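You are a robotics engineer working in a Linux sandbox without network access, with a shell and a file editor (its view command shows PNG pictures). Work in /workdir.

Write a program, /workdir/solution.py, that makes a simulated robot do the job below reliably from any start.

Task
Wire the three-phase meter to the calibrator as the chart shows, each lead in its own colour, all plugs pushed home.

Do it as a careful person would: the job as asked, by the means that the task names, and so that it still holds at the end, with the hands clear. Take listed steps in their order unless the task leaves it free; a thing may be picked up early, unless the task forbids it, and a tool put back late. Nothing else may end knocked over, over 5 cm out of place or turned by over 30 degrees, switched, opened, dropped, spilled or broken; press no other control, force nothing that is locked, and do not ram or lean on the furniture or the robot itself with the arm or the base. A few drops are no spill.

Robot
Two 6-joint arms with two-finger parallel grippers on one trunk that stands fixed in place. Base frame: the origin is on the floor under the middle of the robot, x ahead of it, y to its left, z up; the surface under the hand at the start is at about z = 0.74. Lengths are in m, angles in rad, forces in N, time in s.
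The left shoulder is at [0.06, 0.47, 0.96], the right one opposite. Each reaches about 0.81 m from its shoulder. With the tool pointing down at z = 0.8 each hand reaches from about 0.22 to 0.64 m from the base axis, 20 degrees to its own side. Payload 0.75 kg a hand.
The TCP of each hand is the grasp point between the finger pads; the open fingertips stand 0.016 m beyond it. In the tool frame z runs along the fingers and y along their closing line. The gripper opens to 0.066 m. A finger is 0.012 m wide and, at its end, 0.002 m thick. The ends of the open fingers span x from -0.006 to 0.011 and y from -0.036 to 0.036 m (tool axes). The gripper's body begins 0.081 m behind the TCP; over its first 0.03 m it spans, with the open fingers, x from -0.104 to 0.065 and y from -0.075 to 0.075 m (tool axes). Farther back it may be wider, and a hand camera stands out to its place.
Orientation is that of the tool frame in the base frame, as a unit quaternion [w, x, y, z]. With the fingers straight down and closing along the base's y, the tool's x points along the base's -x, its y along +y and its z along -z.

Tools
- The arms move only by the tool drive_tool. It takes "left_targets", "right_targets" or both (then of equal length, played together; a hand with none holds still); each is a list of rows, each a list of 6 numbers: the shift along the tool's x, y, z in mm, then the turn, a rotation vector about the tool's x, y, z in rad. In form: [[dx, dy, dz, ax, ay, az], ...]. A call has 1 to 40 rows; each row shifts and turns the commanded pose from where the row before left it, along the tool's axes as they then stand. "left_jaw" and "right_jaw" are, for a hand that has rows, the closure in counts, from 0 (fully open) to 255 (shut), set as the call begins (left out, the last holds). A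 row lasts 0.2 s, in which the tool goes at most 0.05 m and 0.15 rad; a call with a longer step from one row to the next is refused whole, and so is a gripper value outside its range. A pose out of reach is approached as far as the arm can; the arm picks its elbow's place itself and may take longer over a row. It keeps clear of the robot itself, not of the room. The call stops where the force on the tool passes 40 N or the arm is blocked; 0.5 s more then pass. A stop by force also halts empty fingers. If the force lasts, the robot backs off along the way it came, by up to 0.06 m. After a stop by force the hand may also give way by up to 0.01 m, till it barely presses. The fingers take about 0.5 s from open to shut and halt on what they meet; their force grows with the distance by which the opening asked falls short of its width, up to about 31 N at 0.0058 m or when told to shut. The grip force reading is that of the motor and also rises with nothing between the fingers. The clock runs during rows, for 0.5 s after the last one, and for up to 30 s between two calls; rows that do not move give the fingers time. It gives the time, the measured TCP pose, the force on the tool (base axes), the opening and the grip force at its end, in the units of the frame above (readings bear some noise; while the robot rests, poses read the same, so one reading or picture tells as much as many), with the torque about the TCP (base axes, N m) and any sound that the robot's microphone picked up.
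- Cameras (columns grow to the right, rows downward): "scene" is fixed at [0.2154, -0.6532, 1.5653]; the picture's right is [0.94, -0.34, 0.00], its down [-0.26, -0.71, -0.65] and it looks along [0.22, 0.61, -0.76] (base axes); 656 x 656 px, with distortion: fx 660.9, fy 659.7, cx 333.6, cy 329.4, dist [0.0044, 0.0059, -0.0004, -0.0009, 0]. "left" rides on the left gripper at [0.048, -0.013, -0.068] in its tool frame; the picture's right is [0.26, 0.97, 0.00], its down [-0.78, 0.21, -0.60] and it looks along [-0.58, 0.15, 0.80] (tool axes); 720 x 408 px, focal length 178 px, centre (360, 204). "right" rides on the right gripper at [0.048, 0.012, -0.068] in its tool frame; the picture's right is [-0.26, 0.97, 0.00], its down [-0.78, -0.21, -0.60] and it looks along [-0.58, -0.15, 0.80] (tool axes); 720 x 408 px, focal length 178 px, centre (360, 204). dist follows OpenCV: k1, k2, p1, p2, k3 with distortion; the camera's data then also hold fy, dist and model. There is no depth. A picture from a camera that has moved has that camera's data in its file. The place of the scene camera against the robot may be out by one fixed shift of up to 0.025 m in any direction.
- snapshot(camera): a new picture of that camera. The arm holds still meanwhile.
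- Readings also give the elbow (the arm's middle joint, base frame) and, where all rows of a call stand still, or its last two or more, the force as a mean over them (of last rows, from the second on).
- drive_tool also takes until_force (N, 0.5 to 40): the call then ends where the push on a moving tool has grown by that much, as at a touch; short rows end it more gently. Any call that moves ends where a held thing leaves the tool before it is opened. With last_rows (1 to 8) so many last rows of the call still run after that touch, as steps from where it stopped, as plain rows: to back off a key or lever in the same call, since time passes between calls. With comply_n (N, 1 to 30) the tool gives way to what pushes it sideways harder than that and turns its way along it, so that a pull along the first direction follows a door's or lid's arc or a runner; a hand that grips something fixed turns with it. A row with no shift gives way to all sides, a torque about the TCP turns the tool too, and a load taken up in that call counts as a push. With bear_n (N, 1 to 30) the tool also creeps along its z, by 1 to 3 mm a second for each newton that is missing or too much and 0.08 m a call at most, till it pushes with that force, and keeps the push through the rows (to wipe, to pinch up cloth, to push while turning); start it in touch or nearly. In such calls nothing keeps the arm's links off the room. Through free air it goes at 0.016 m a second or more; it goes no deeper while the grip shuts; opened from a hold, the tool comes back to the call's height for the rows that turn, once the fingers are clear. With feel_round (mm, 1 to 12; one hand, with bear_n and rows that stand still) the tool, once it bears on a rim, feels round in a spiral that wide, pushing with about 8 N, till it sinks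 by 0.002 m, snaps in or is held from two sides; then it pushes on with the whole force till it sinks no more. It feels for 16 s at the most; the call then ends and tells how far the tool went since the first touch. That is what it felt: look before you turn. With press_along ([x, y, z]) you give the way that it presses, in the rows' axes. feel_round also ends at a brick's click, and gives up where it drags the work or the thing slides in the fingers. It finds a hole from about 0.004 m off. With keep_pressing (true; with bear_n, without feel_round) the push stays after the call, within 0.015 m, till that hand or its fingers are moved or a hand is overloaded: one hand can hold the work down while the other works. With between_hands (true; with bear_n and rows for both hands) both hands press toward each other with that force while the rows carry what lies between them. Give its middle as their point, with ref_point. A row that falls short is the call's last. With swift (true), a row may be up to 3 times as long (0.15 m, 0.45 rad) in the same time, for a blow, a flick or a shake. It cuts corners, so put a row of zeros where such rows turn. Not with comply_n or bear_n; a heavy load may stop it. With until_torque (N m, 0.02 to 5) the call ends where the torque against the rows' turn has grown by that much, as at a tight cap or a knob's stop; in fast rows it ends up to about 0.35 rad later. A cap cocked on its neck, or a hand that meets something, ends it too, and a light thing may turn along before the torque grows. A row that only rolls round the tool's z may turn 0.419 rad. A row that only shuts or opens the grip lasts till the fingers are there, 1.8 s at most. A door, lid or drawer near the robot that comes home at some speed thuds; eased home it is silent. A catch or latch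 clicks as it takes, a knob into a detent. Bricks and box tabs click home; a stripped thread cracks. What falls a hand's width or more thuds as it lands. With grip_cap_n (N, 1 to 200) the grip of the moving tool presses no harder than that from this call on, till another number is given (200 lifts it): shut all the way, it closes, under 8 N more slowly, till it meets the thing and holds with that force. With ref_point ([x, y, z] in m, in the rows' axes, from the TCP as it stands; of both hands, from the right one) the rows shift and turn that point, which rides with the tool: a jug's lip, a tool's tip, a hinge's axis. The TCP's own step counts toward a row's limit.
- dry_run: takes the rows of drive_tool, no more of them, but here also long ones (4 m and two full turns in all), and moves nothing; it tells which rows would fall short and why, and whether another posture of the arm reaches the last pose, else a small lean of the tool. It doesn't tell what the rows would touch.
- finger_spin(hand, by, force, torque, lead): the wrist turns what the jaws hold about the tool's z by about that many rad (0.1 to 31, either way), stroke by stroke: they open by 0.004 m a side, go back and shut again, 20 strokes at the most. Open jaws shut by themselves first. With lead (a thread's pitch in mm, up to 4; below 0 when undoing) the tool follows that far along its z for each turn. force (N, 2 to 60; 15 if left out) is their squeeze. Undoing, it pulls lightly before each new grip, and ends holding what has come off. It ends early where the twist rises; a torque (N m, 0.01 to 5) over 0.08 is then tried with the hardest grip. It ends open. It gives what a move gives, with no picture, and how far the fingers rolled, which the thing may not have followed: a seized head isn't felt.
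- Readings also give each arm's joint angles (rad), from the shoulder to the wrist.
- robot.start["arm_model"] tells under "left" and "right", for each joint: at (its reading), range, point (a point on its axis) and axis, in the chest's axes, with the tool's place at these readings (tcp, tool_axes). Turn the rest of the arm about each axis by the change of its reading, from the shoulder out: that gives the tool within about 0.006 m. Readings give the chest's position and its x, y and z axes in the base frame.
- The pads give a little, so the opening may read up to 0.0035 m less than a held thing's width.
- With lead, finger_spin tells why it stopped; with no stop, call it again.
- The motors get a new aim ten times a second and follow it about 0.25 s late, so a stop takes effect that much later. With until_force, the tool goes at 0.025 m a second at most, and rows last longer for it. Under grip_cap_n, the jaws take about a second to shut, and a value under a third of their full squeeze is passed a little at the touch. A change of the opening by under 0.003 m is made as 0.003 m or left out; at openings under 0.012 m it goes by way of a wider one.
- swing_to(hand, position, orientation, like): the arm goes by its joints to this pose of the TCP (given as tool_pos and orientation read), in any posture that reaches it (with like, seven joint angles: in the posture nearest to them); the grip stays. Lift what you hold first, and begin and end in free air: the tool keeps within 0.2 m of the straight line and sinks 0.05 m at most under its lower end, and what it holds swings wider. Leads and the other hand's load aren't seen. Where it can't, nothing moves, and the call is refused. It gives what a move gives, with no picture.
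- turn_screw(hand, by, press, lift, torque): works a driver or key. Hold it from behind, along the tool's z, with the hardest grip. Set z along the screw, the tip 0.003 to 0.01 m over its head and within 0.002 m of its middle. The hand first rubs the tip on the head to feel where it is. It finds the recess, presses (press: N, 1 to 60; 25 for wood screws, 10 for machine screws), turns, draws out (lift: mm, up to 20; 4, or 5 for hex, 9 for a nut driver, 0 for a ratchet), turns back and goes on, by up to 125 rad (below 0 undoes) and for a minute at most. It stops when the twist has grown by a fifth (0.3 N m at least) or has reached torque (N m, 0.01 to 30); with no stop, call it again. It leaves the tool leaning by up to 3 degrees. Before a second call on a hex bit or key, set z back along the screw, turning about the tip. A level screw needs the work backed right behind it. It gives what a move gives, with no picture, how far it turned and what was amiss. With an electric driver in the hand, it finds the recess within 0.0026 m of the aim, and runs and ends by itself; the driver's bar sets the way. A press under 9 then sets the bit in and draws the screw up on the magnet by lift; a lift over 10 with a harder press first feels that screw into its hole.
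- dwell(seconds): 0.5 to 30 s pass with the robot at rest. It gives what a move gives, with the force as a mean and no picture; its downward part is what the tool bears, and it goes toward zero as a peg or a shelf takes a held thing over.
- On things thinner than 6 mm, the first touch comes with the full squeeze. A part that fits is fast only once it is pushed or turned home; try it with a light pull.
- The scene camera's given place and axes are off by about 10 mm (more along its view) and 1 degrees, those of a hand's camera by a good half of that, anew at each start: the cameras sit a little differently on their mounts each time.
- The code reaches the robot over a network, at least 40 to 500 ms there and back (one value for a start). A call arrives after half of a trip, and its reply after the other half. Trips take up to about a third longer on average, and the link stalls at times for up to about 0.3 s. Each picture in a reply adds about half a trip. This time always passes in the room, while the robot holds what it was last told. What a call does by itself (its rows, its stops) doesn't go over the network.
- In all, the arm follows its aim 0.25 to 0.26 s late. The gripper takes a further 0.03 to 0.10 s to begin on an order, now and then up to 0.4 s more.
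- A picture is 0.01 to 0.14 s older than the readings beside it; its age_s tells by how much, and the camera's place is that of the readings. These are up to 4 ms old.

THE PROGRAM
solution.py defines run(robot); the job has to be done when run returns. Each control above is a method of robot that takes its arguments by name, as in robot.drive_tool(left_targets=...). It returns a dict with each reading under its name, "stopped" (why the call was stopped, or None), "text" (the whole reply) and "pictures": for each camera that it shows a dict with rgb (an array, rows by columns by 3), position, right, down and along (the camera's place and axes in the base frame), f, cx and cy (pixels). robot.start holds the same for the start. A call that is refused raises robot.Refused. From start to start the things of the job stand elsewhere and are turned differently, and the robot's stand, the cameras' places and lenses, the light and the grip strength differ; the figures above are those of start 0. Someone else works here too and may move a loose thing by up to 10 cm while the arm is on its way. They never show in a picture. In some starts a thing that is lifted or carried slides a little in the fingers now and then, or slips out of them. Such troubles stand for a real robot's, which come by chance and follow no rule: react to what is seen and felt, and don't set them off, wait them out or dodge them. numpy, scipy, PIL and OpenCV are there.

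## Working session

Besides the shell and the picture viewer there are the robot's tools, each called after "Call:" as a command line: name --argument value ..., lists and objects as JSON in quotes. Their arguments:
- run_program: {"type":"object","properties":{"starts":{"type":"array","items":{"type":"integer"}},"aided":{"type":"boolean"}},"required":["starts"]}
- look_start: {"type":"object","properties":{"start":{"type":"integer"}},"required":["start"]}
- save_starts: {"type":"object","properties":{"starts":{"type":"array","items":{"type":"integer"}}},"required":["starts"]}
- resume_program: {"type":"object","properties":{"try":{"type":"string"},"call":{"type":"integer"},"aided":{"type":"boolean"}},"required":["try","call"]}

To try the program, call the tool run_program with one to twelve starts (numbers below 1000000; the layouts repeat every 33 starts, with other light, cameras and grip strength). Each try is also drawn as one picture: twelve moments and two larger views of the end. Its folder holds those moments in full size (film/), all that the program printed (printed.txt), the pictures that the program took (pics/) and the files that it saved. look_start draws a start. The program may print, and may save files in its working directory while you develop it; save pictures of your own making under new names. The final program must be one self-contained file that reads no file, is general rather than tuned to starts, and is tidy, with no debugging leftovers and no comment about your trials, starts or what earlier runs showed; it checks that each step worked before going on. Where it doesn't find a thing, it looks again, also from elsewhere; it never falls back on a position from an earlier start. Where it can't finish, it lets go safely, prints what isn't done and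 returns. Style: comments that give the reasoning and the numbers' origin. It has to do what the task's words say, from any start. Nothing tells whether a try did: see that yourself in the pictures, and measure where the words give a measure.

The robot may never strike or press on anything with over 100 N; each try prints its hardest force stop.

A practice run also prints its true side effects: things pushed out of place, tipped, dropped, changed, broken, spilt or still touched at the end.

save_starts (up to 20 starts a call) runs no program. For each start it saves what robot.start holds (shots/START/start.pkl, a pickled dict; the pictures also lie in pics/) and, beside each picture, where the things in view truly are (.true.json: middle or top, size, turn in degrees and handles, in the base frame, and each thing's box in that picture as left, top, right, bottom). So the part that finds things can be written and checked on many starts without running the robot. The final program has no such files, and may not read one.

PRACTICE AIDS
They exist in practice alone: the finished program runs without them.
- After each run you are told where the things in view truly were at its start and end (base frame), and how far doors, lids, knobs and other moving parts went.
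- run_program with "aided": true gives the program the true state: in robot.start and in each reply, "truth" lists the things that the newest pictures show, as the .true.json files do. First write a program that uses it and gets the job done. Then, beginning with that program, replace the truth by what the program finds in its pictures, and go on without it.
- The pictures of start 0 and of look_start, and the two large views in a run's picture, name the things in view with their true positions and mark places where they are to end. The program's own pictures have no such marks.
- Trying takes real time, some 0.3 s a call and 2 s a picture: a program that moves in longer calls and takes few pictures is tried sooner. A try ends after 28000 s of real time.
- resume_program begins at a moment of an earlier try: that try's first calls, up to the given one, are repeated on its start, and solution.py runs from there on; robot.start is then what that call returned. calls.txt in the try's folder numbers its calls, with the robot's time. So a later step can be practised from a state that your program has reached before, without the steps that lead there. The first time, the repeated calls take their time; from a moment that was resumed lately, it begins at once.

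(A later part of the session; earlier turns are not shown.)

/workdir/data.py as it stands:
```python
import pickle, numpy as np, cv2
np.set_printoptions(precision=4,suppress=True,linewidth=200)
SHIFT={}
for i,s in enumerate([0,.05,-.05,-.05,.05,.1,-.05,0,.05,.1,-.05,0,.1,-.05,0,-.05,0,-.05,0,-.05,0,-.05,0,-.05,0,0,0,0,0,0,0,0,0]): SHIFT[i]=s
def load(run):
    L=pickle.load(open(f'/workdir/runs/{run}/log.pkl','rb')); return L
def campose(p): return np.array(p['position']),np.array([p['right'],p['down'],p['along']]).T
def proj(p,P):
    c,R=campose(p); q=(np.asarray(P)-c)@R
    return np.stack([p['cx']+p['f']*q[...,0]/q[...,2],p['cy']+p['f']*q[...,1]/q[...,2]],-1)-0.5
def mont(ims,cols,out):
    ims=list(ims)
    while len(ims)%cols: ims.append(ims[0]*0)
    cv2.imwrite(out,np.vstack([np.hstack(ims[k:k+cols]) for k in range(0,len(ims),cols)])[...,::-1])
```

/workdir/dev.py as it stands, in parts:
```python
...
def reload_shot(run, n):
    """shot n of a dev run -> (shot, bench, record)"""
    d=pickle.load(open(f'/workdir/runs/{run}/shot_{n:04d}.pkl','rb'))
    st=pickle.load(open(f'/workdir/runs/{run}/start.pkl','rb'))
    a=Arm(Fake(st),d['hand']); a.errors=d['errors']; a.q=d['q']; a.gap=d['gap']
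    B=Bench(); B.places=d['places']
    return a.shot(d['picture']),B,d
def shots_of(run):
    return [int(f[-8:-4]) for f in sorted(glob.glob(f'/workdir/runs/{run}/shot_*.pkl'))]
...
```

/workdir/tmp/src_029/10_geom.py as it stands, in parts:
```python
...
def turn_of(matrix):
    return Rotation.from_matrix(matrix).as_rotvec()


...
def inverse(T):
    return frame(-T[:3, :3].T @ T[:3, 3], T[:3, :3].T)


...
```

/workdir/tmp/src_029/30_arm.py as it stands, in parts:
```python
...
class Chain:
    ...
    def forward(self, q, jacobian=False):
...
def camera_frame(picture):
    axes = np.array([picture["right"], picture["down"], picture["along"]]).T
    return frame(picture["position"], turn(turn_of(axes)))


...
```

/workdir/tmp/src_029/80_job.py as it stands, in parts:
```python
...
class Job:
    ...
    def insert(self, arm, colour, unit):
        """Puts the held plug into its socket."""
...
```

```bash
cd /workdir; grep -h "calibrated\|found\| mat " runs/031*/note.txt | cut -c1-200; grep -h creep runs/031_start15/note.txt | head -14;  grep -h creep runs/031_start331/note.txt | head -11
```

```text
97 145s calibrated right 65 [0.12 0.28] [  0.61   5.76   8.34  42.01 -25.42 -12.11   0.04   0.11   0.02  -0.96   0.24   1.07  -0.27   2.69  -0.16   2.58  -3.99   3.39]
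194 295s calibrated left 38 [0.2 0.8] [ -9.94  10.85 -16.9   78.05 -43.11  64.17  -0.74   5.59  -0.98  -1.12  -0.91   0.88   4.16  -1.29   6.7   -5.32  11.58  -7.94]
278 449s found red <566.0 199.1 750.3 | -2.8 0.0 -0.3> <565.8 170.9 750.0 | 1.5 -0.6 -0.4>
295 478s found yellow <560.3 -367.7 751.4 | 2.8 -1.1 0.0> <560.1 -395.9 751.0 | -2.5 -0.5 -0.3>
312 507s found green <565.2 142.9 749.9 | -1.8 0.5 -0.5> <564.8 114.8 749.9 | 3.1 -0.3 -0.5>
328 530s found blue <566.0 255.5 751.4 | -3.7 0.3 -0.0> <565.8 227.2 750.8 | 1.2 -0.4 -0.2>
345 559s found white <560.1 -423.7 749.9 | 1.1 0.7 -0.2> <560.0 -451.8 750.0 | 1.4 1.2 -0.4>
361 584s found black <559.5 -479.8 751.1 | 2.8 0.4 -0.3> <559.4 -507.8 751.4 | -0.9 0.4 -0.4>
361 584s mat 0.7438
97 113s calibrated right 70 [0.12 0.26] [  0.9    9.16  -4.15 -37.08 -42.79 -32.49  -0.1    0.06   0.02  -0.36  -0.72  -0.1   -2.99  -2.5   -4.44  -3.71   5.29 -15.25]
186 218s calibrated left 33 [0.1  0.28] [-18.01 -19.14  11.78  35.28  40.59   2.24   3.09   2.54  -2.26   1.26  -0.36   2.44  -0.64   2.59  11.4   -4.41  13.22   2.38]
270 343s found red <553.0 210.0 755.0 | -3.3 -0.1 1.0> <553.4 181.9 755.0 | 3.1 -1.2 1.0>
287 365s found yellow <560.2 -355.4 755.0 | -4.6 -0.5 0.4> <560.5 -383.2 755.1 | 3.9 -0.7 0.9>
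304 388s found green <554.0 153.8 754.8 | 1.1 -1.3 0.9> <554.3 125.4 754.8 | -0.4 -1.3 0.5>
320 406s found blue <552.2 266.5 755.2 | -4.2 -0.9 0.9> <552.7 238.2 754.8 | 1.6 -0.8 1.0>
337 429s found white <560.9 -411.4 754.2 | 0.1 1.4 0.7> <561.1 -439.3 754.3 | -1.7 0.6 0.8>
353 448s found black <561.8 -467.2 755.0 | 1.8 -0.1 1.3> <562.2 -495.2 754.7 | 0.1 -0.0 0.9>
353 448s mat 0.7482
89 110s calibrated right 63 [0.21 0.6 ] [ 1.79 -9.91 -0.49 50.92 69.15 -8.5   0.08  0.32 -0.08 -0.69 -0.61  1.46  1.99 -2.02  0.22 -0.88  0.05 -2.27]
186 233s calibrated left 68 [0.08 0.25] [ 11.49   2.04   4.98 -17.3   -8.77  75.4   -2.21   1.16   3.55   0.72  -0.73   0.54  -1.67  -1.9    0.78   1.48   9.54  -3.76]
252 337s found red <553.0 304.0 756.1 | 1.7 -0.3 -0.0> <553.1 275.8 755.9 | -1.2 -0.3 -0.4>
269 361s found yellow <549.6 -261.7 756.6 | 0.6 -0.4 -0.2> <549.2 -289.7 757.0 | -2.6 -0.7 -0.4>
286 385s found green <553.0 247.8 756.1 | -0.3 -0.9 -0.4> <552.7 219.7 755.7 | -1.4 -0.8 -0.4>
302 404s found blue <553.6 360.0 756.0 | -2.0 -0.6 0.1> <553.4 331.7 755.8 | 1.8 -0.6 -0.1>
319 427s found white <549.6 -317.6 755.6 | -1.0 1.5 -0.2> <549.4 -345.6 755.9 | 1.8 1.1 -0.3>
335 447s found black <549.3 -373.7 756.5 | 1.8 -0.6 -0.1> <549.1 -401.6 756.8 | -0.0 -0.4 -0.0>
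335 447s mat 0.7497
9 12s creep [1.75 1.21 0.96 1.71 1.22 0.36 1.53] [0.41 0.22 0.37 0.14 0.22 0.14 0.46]
17 20s creep [0.29 0.55 0.   0.29 2.   0.4  1.67] [0.17 0.14 0.   0.17 0.1  0.1  0.34]
25 29s creep [1.51 0.52 1.08 3.37 0.52 1.5  2.29] [0.5  0.1  0.22 0.1  0.1  0.28 0.73]
33 38s creep [9.71 0.72 0.66 0.6  0.81 0.73 2.07] [0.26 0.14 0.2  0.14 0.24 0.14 0.82]
41 48s creep [0.81 2.54 3.18 0.33 0.33 1.72 7.83] [0.17 0.1  0.23 0.1  0.1  0.14 0.64]
49 58s creep [11.16  0.63  0.76  0.75  3.    6.31  3.32] [1.21 0.23 0.25 0.21 0.24 0.2  0.7 ]
57 67s creep [0.56 1.01 0.89 2.35 4.42 1.01 4.42] [0.14 0.2  0.14 0.37 0.14 0.2  0.56]
65 76s creep [3.05 1.36 1.34 0.81 3.07 1.34 1.92] [0.82 0.2  0.14 0.14 0.41 0.14 0.36]
73 85s creep [20.74  4.13  0.44  0.44  0.44  0.44  1.52] [0.59 0.17 0.14 0.14 0.14 0.14 0.47]
81 94s creep [3.78 1.17 0.8  0.44 1.38 0.41 3.44] [1.16 0.24 0.2  0.14 0.35 0.1  0.17]
89 104s creep [2.3  1.04 1.04 1.11 2.26 0.   3.94] [0.17 0.14 0.14 0.17 0.14 0.   0.65]
97 113s creep [1.69 0.83 0.29 0.29 7.08 0.47 3.79] [0.47 0.22 0.1  0.1  0.16 0.14 0.26]
106 127s creep [5.3  0.56 1.22 1.85 0.52 0.81 1.91] [1.04 0.14 0.22 0.14 0.24 0.14 0.17]
114 135s creep [1.52 0.41 0.96 0.42 1.89 0.56 1.04] [0.24 0.1  0.17 0.1  0.1  0.14 0.22]
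9 11s creep [1.54 1.85 1.34 1.49 0.95 1.54 1.8 ] [0.36 0.22 0.24 0.22 0.22 0.22 0.3 ]
17 20s creep [0.29 0.   0.35 0.29 0.26 0.4  2.52] [0.17 0.   0.14 0.17 0.1  0.1  0.25]
25 30s creep [1.59 1.96 4.04 1.04 0.56 2.06 5.  ] [0.32 0.22 0.28 0.2  0.14 0.2  0.68]
33 39s creep [3.85 0.91 0.67 2.37 0.66 0.33 3.39] [0.15 0.22 0.2  0.29 0.2  0.1  0.27]
41 50s creep [9.39 1.89 2.63 1.74 3.67 0.58 7.63] [0.39 0.25 0.29 0.23 0.09 0.14 0.82]
49 60s creep [1.86 1.23 0.62 1.22 1.05 1.23 3.73] [0.41 0.16 0.2  0.16 0.28 0.16 0.79]
57 70s creep [1.36 1.02 5.98 1.03 2.   0.97 3.52] [0.25 0.23 0.72 0.23 0.24 0.2  0.51]
65 79s creep [2.07 0.96 1.16 1.06 0.53 1.91 3.74] [0.24 0.53 0.22 0.2  0.1  0.1  0.35]
73 90s creep [ 6.3   0.65 11.75  0.4   0.4   0.4   6.11] [0.34 0.17 0.09 0.14 0.14 0.14 0.19]
81 100s creep [5.61 1.3  0.98 0.38 0.92 0.44 1.86] [0.21 0.22 0.17 0.1  0.14 0.14 0.53]
89 110s creep [9.95 0.82 0.57 0.32 1.33 0.75 4.33] [0.69 0.22 0.14 0.1  0.37 0.13 0.45]
```

```bash
cd /workdir && cat > tmp/rel.py <<'E'
import sys
sys.path.insert(0,'/workdir')
from dev import *
np.set_printoptions(precision=2,suppress=True,linewidth=200)
run=sys.argv[1]
for n in shots_of(run)[:26]:
    s,B,d=reload_shot(run,n); a=s.arm; p=d['picture']
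    D=inverse(a.nominal)@inverse(a.chain.forward(d['q']))@camera_frame(p)
    A=np.array([p['right'],p['down'],p['along']])
    print(n,d['hand'][0],'dpos',D[:3,3]*1000,'drot',turn_of(D[:3,:3])*1000,'orth %.4f'%np.abs(A@A.T-np.eye(3)).max(),p['position'] if n<30 else '',p['right'] if n<30 else '','q5 %.2f'%d['q'][4])
E
python tmp/rel.py 031_start331; ls runs/031_start331/pics | head -4; cat runs/031_start331/pics/*.json | head -c 900; head -c 1500 runs/031_start331/calls.txt
```

```text
9 r dpos [ 0.2  -0.08  0.04] drot [-1.69  1.18 -2.26] orth 0.0001 [ 0.35 -0.11  0.94] [ 0.26  0.97 -0.  ] q5 1.20
17 r dpos [0.17 0.16 0.01] drot [ 0.06  0.41 -2.33] orth 0.0001 [ 0.35 -0.11  0.94] [ 0.26  0.97 -0.01] q5 1.21
25 r dpos [ 0.52 -0.08  0.43] drot [ 1.14 -0.17 -1.29] orth 0.0001 [ 0.33 -0.01  0.88] [0.17 0.97 0.2 ] q5 0.93
33 r dpos [ 0.32 -0.11  0.19] drot [-0.75 -1.46 -1.84] orth 0.0001   q5 0.36
41 r dpos [ 0.59 -0.1   0.52] drot [ 1.72  0.18 -1.3 ] orth 0.0001   q5 1.41
49 r dpos [ 0.54 -0.1   0.42] drot [0.2  1.21 0.11] orth 0.0001   q5 0.25
57 r dpos [0.26 0.21 0.41] drot [-0.04 -0.11 -1.61] orth 0.0001   q5 1.10
65 r dpos [0.25 0.14 0.14] drot [ 0.25  0.56 -1.86] orth 0.0001   q5 1.15
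73 r dpos [ 0.04 -0.18 -0.01] drot [ 0.2  -0.03 -2.7 ] orth 0.0001   q5 0.31
81 r dpos [ 0.01 -0.05  0.51] drot [-0.15  1.13 -0.64] orth 0.0001   q5 0.87
89 r dpos [ 0.12 -0.09  0.45] drot [-0.07 -0.81 -1.85] orth 0.0001   q5 0.30
98 l dpos [ 0.64  0.17 -0.07] drot [-0.82  0.4   1.66] orth 0.0001   q5 1.21
106 l dpos [ 0.12  0.51 -0.24] drot [ 2.36 -1.11  1.32] orth 0.0001   q5 1.22
114 l dpos [ 0.26  0.57 -0.59] drot [0.98 0.5  2.03] orth 0.0001   q5 0.94
122 l dpos [0.08 0.66 0.04] drot [-0.6   0.92  3.33] orth 0.0001   q5 0.35
130 l dpos [ 0.6   0.36 -0.2 ] drot [ 0.11 -1.65 -0.12] orth 0.0001   q5 1.54
138 l dpos [0.43 0.15 0.13] drot [-0.74 -1.63  1.45] orth 0.0001   q5 0.34
146 l dpos [ 0.45  0.61 -0.33] drot [ 0.66 -0.93 -0.18] orth 0.0002   q5 1.17
154 l dpos [ 0.08  0.29 -0.05] drot [ 0.1  -0.42  0.91] orth 0.0001   q5 1.24
162 l dpos [-0.15  0.47 -0.01] drot [0.03 1.93 2.6 ] orth 0.0001   q5 0.16
170 l dpos [0.11 0.44 0.28] drot [ 1.66 -1.06  2.34] orth 0.0002   q5 0.40
178 l dpos [ 0.53  0.41 -0.14] drot [-0.78 -1.41  1.75] orth 0.0002   q5 0.95
186 l dpos [0.21 0.63 0.16] drot [1.07 0.76 2.29] orth 0.0001   q5 0.38
194 l dpos [ 0.54  0.66 -0.23] drot [-0.48 -0.79  2.  ] orth 0.0002   q5 1.01
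202 l dpos [ 0.7   0.81 -0.22] drot [ 0.43 -0.2   1.37] orth 0.0001   q5 1.11
210 l dpos [ 0.33  0.42 -0.15] drot [-0.33  0.58  0.93] orth 0.0002   q5 1.27
000_left.json
000_left.png
000_right.json
000_right.png
{"position": [0.2465, 0.1843, 1.1617], "right": [-0.254, 0.9671, 0.0193], "down": [0.7834, 0.194, 0.5904], "along": [0.5673, 0.165, -0.8068], "f": 178.1, "cx": 360.0, "cy": 204.0, "age_s": 0.111}{"position": [0.2942, -0.0758, 1.0619], "right": [0.2506, 0.9679, -0.0206], "down": [0.7833, -0.1902, 0.5919], "along": [0.569, -0.1645, -0.8057], "f": 178.1, "cx": 360.0, "cy": 204.0, "age_s": 0.109}{"position": [-0.1178, -0.0018, 1.4571], "right": [-0.0204, -0.9998, 0.0], "down": [-0.8527, 0.0174, -0.522], "along": [0.5219, -0.0107, -0.8529], "f": 287.6, "cx": 333.6, "cy": 329.4, "fy": 287.1, "dist": [0.0044, 0.0059, -0.0004, -0.0009, 0], "model": "radial", "age_s": 0.102}{"position": [0.3514, -0.1077, 0.9443], "right": [0.256, 0.9667, -0.0002], "down": [0.7777, -0.2059, 0.594], "along": [0.5742, -0.1522, -0.8045], "f": 178.1, "cx": 360.0, "cy": 204.0, "age_s": 0.103}{"position": [0.3515, -0.101 2.2 s drive_tool
2 4.5 s drive_tool
3 5.6 s dwell
4 6.8 s dwell
5 7.9 s dwell
6 9.1 s dwell
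7 10.2 s dwell
8 11.3 s dwell
9 11.5 s snapshot
10 12.8 s drive_tool
11 13.9 s dwell
12 15.1 s dwell
13 16.2 s dwell
14 17.4 s dwell
15 18.5 s dwell
16 19.7 s dwell
17 19.8 s snapshot
18 22.8 s drive_tool
19 24.0 s dwell
20 25.1 s dwell
21 26.2 s dwell
22 27.4 s dwell
23 28.5 s dwell
24 29.7 s dwell
25 29.8 s snapshot
26 32.4 s drive_tool
27 33.5 s dwell
28 34.7 s dwell
29 35.8 s dwell
30 37.0 s dwell
31 38.1 s dwell
32 39.2 s dwell
33 39.4 s snapshot
34 42.8 s drive_tool
35 43.9 s dwell
36 45.0 s dwell
37 46.1 s dwell
38 47.4 s dwell
39 48.6 s dwell
40 49.7 s dwell
41 49.8 s snapshot
42 52.8 s drive_tool
43 54.0 s dwell
44 55.1 s dwell
45 56.3 s dwell
46 57.4 s dwell
47 58.5 s dwell
48 59.7 s dwell
49 59.8 s snapshot
50 63.0 s drive_tool
51 64.2 s dwell
52 65.3 s dwell
53 66.5 s dwell
54 67.7 s dwell
55 68.8 s dwell
56 69.9 s dwell
57 70.1 s snapshot
58 72.4 s drive_tool
59 73.6 s dwell
60 74.7 s dwell
61 75.9 s dwell
62 77.0 s dwell
63 78.2 s dwell
64 79.3 s dwell
65 79.4 s snapshot
66 82.7 s drive_tool
67 83.9 s dwell
68 85.0 s dwell
69 86.2 s dwell
70 87.3 s dwell
71 88.5 s dwell
72 89.6 s dwell
73 89.7 s snapshot
74 93.0 s drive_tool
75 94.2 s dwell
76 95.3 s dwell
77 96.5 s dwell
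78 97.7 s dwell
79 98.8 s dwell
80 100.0 s dwell
81 100.1 s snapshot
82 102.9 s drive_tool
83 104.0 s dwell
84 105.2 s dwell
85 106.3 s dwell
86 107.4 s dwell
87 108.6 s dwell
88 109.7 s dwell
89 109.9
```

```bash
cd /workdir && cat > tmp/jr.py <<'E'
import sys
sys.path.insert(0,'/workdir')
from dev import *
np.set_printoptions(precision=4,suppress=True,linewidth=200)
st=pickle.load(open('/workdir/runs/031_start331/start.pkl','rb'))
for k,v in st['arm_model']['right'].items(): print(k,v)
print(st['chest position'],st['chest axes'],st['right_tool_pos'],st['right_orientation'],st['right_joint angles'])
print([l for l in st['text'].split('\n') if 'right' in l][:9])
L=load('010_start1')
print([(n,c,list(r)[:4]) for n,c,r in L[:6]])
E
python tmp/jr.py; ls runs/010_start1 runs/004_start0 | head -30
```

```text
at [0.93654, 0.42499, 0.0, 1.19939, -0.00105, 1.54008, 0.93131]
range [[-3.05433, 3.05433], [-1.81514, 1.22173], [0.0, 0.0], [0.03491, 3.10669], [-3.05433, 3.05433], [-1.8326, 2.19911], [-3.05433, 3.05433]]
point [[0.06, -0.47, -0.0481], [0.06, -0.47, 0.0], [0.06, -0.47, 0.0], [0.1654, -0.3267, 0.2488], [0.2838, -0.1658, 0.2381], [0.343, -0.0853, 0.2327], [0.3416, -0.0873, 0.128]]
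axis [[0.0, 0.0, 1.0], [-0.8055, 0.5926, 0.0], [0.0, 0.0, 0.0], [-0.8055, 0.5926, 0.0], [0.5917, 0.8044, -0.0536], [-0.8056, 0.5925, -0.0011], [-0.0126, -0.019, -0.9997]]
slides [False, False, False, False, False, False, False]
tcp [0.3405, -0.0891, 0.033]
tool_axes [[-0.9999, -0.0044, 0.0119], [-0.0046, 0.9998, -0.019], [-0.0118, -0.019, -0.9997]]
[-0.0001, -0.0001, 0.9601] [[1.0, 0.0, 0.0], [0.0, 1.0, 0.0], [0.0, 0.0, 1.0]] [0.3405, -0.0891, 0.9931] [-0.006, -0.003, 1.0, -0.01] [0.937, 0.424, 0.0, 1.199, -0.002, 1.539, 0.932]
['right_tool_pos: [0.3405, -0.0891, 0.9931]', 'right_orientation: [-0.006, -0.003, 1.0, -0.01]', 'right_wrist_force: [-0.4, -0.1, 0.9]', 'right_wrist_torque: [0.01, -0.04, 0.01]', 'right_grip_width: 0.066', 'right_gripper_force: 0.1', 'right_joint angles: [0.937, 0.424, 0.0, 1.199, -0.002, 1.539, 0.932]', 'right_elbow: [0.165, -0.327, 1.2091]']
[('start', None, ['stopped', 'text', 'time_s', 'left_tool_pos']), ('look2', 'right', ['stopped', 'text', 'taken', 'truth']), ('chart', 'right', ['stopped', 'text', 'taken', 'truth']), ('cal', 'right', ['stopped', 'text', 'taken', 'truth']), ('cal', 'right', ['stopped', 'text', 'taken', 'truth']), ('cal', 'right', ['stopped', 'text', 'taken', 'truth'])]
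runs/004_start0:
calls.txt
cmd.pkl
film
film.png
log.pkl
pics
printed.txt
solution.py

runs/010_start1:
calls.txt
film
film.png
log.pkl
moves.pkl
pics
printed.txt
solution.py
```

```bash
cd /workdir; ls; cat build.sh final.sh; wc -l src/*
```

```text
__pycache__
build.sh
data.py
dev.py
final.sh
lib0.py
mont.py
pics
runs
shots
solution.py
src
start0
summ.py
tmp
v.py
vis0.py
zoom.py
#!/bin/sh
# usage: build.sh [extra dev file appended]
cd /workdir; cat src/*.py $@ > solution.py; python -m py_compile solution.py
#!/bin/sh
# builds the self-contained solution.py: the sources without the development notes
cd /workdir; cat src/*.py | grep -vE '^\s*(note|checkpoint)\(' > solution.py; python -m py_compile solution.py && grep -nE 'note\(|checkpoint|DEV|pickle|open\(' solution.py; wc -l solution.py
  109 src/10_geom.py
  165 src/20_shot.py
  193 src/30_arm.py
  204 src/40_rings.py
   59 src/50_chart.py
  171 src/60_plugs.py
   89 src/70_plan.py
  609 src/80_job.py
   10 src/90_run.py
 1609 total
```

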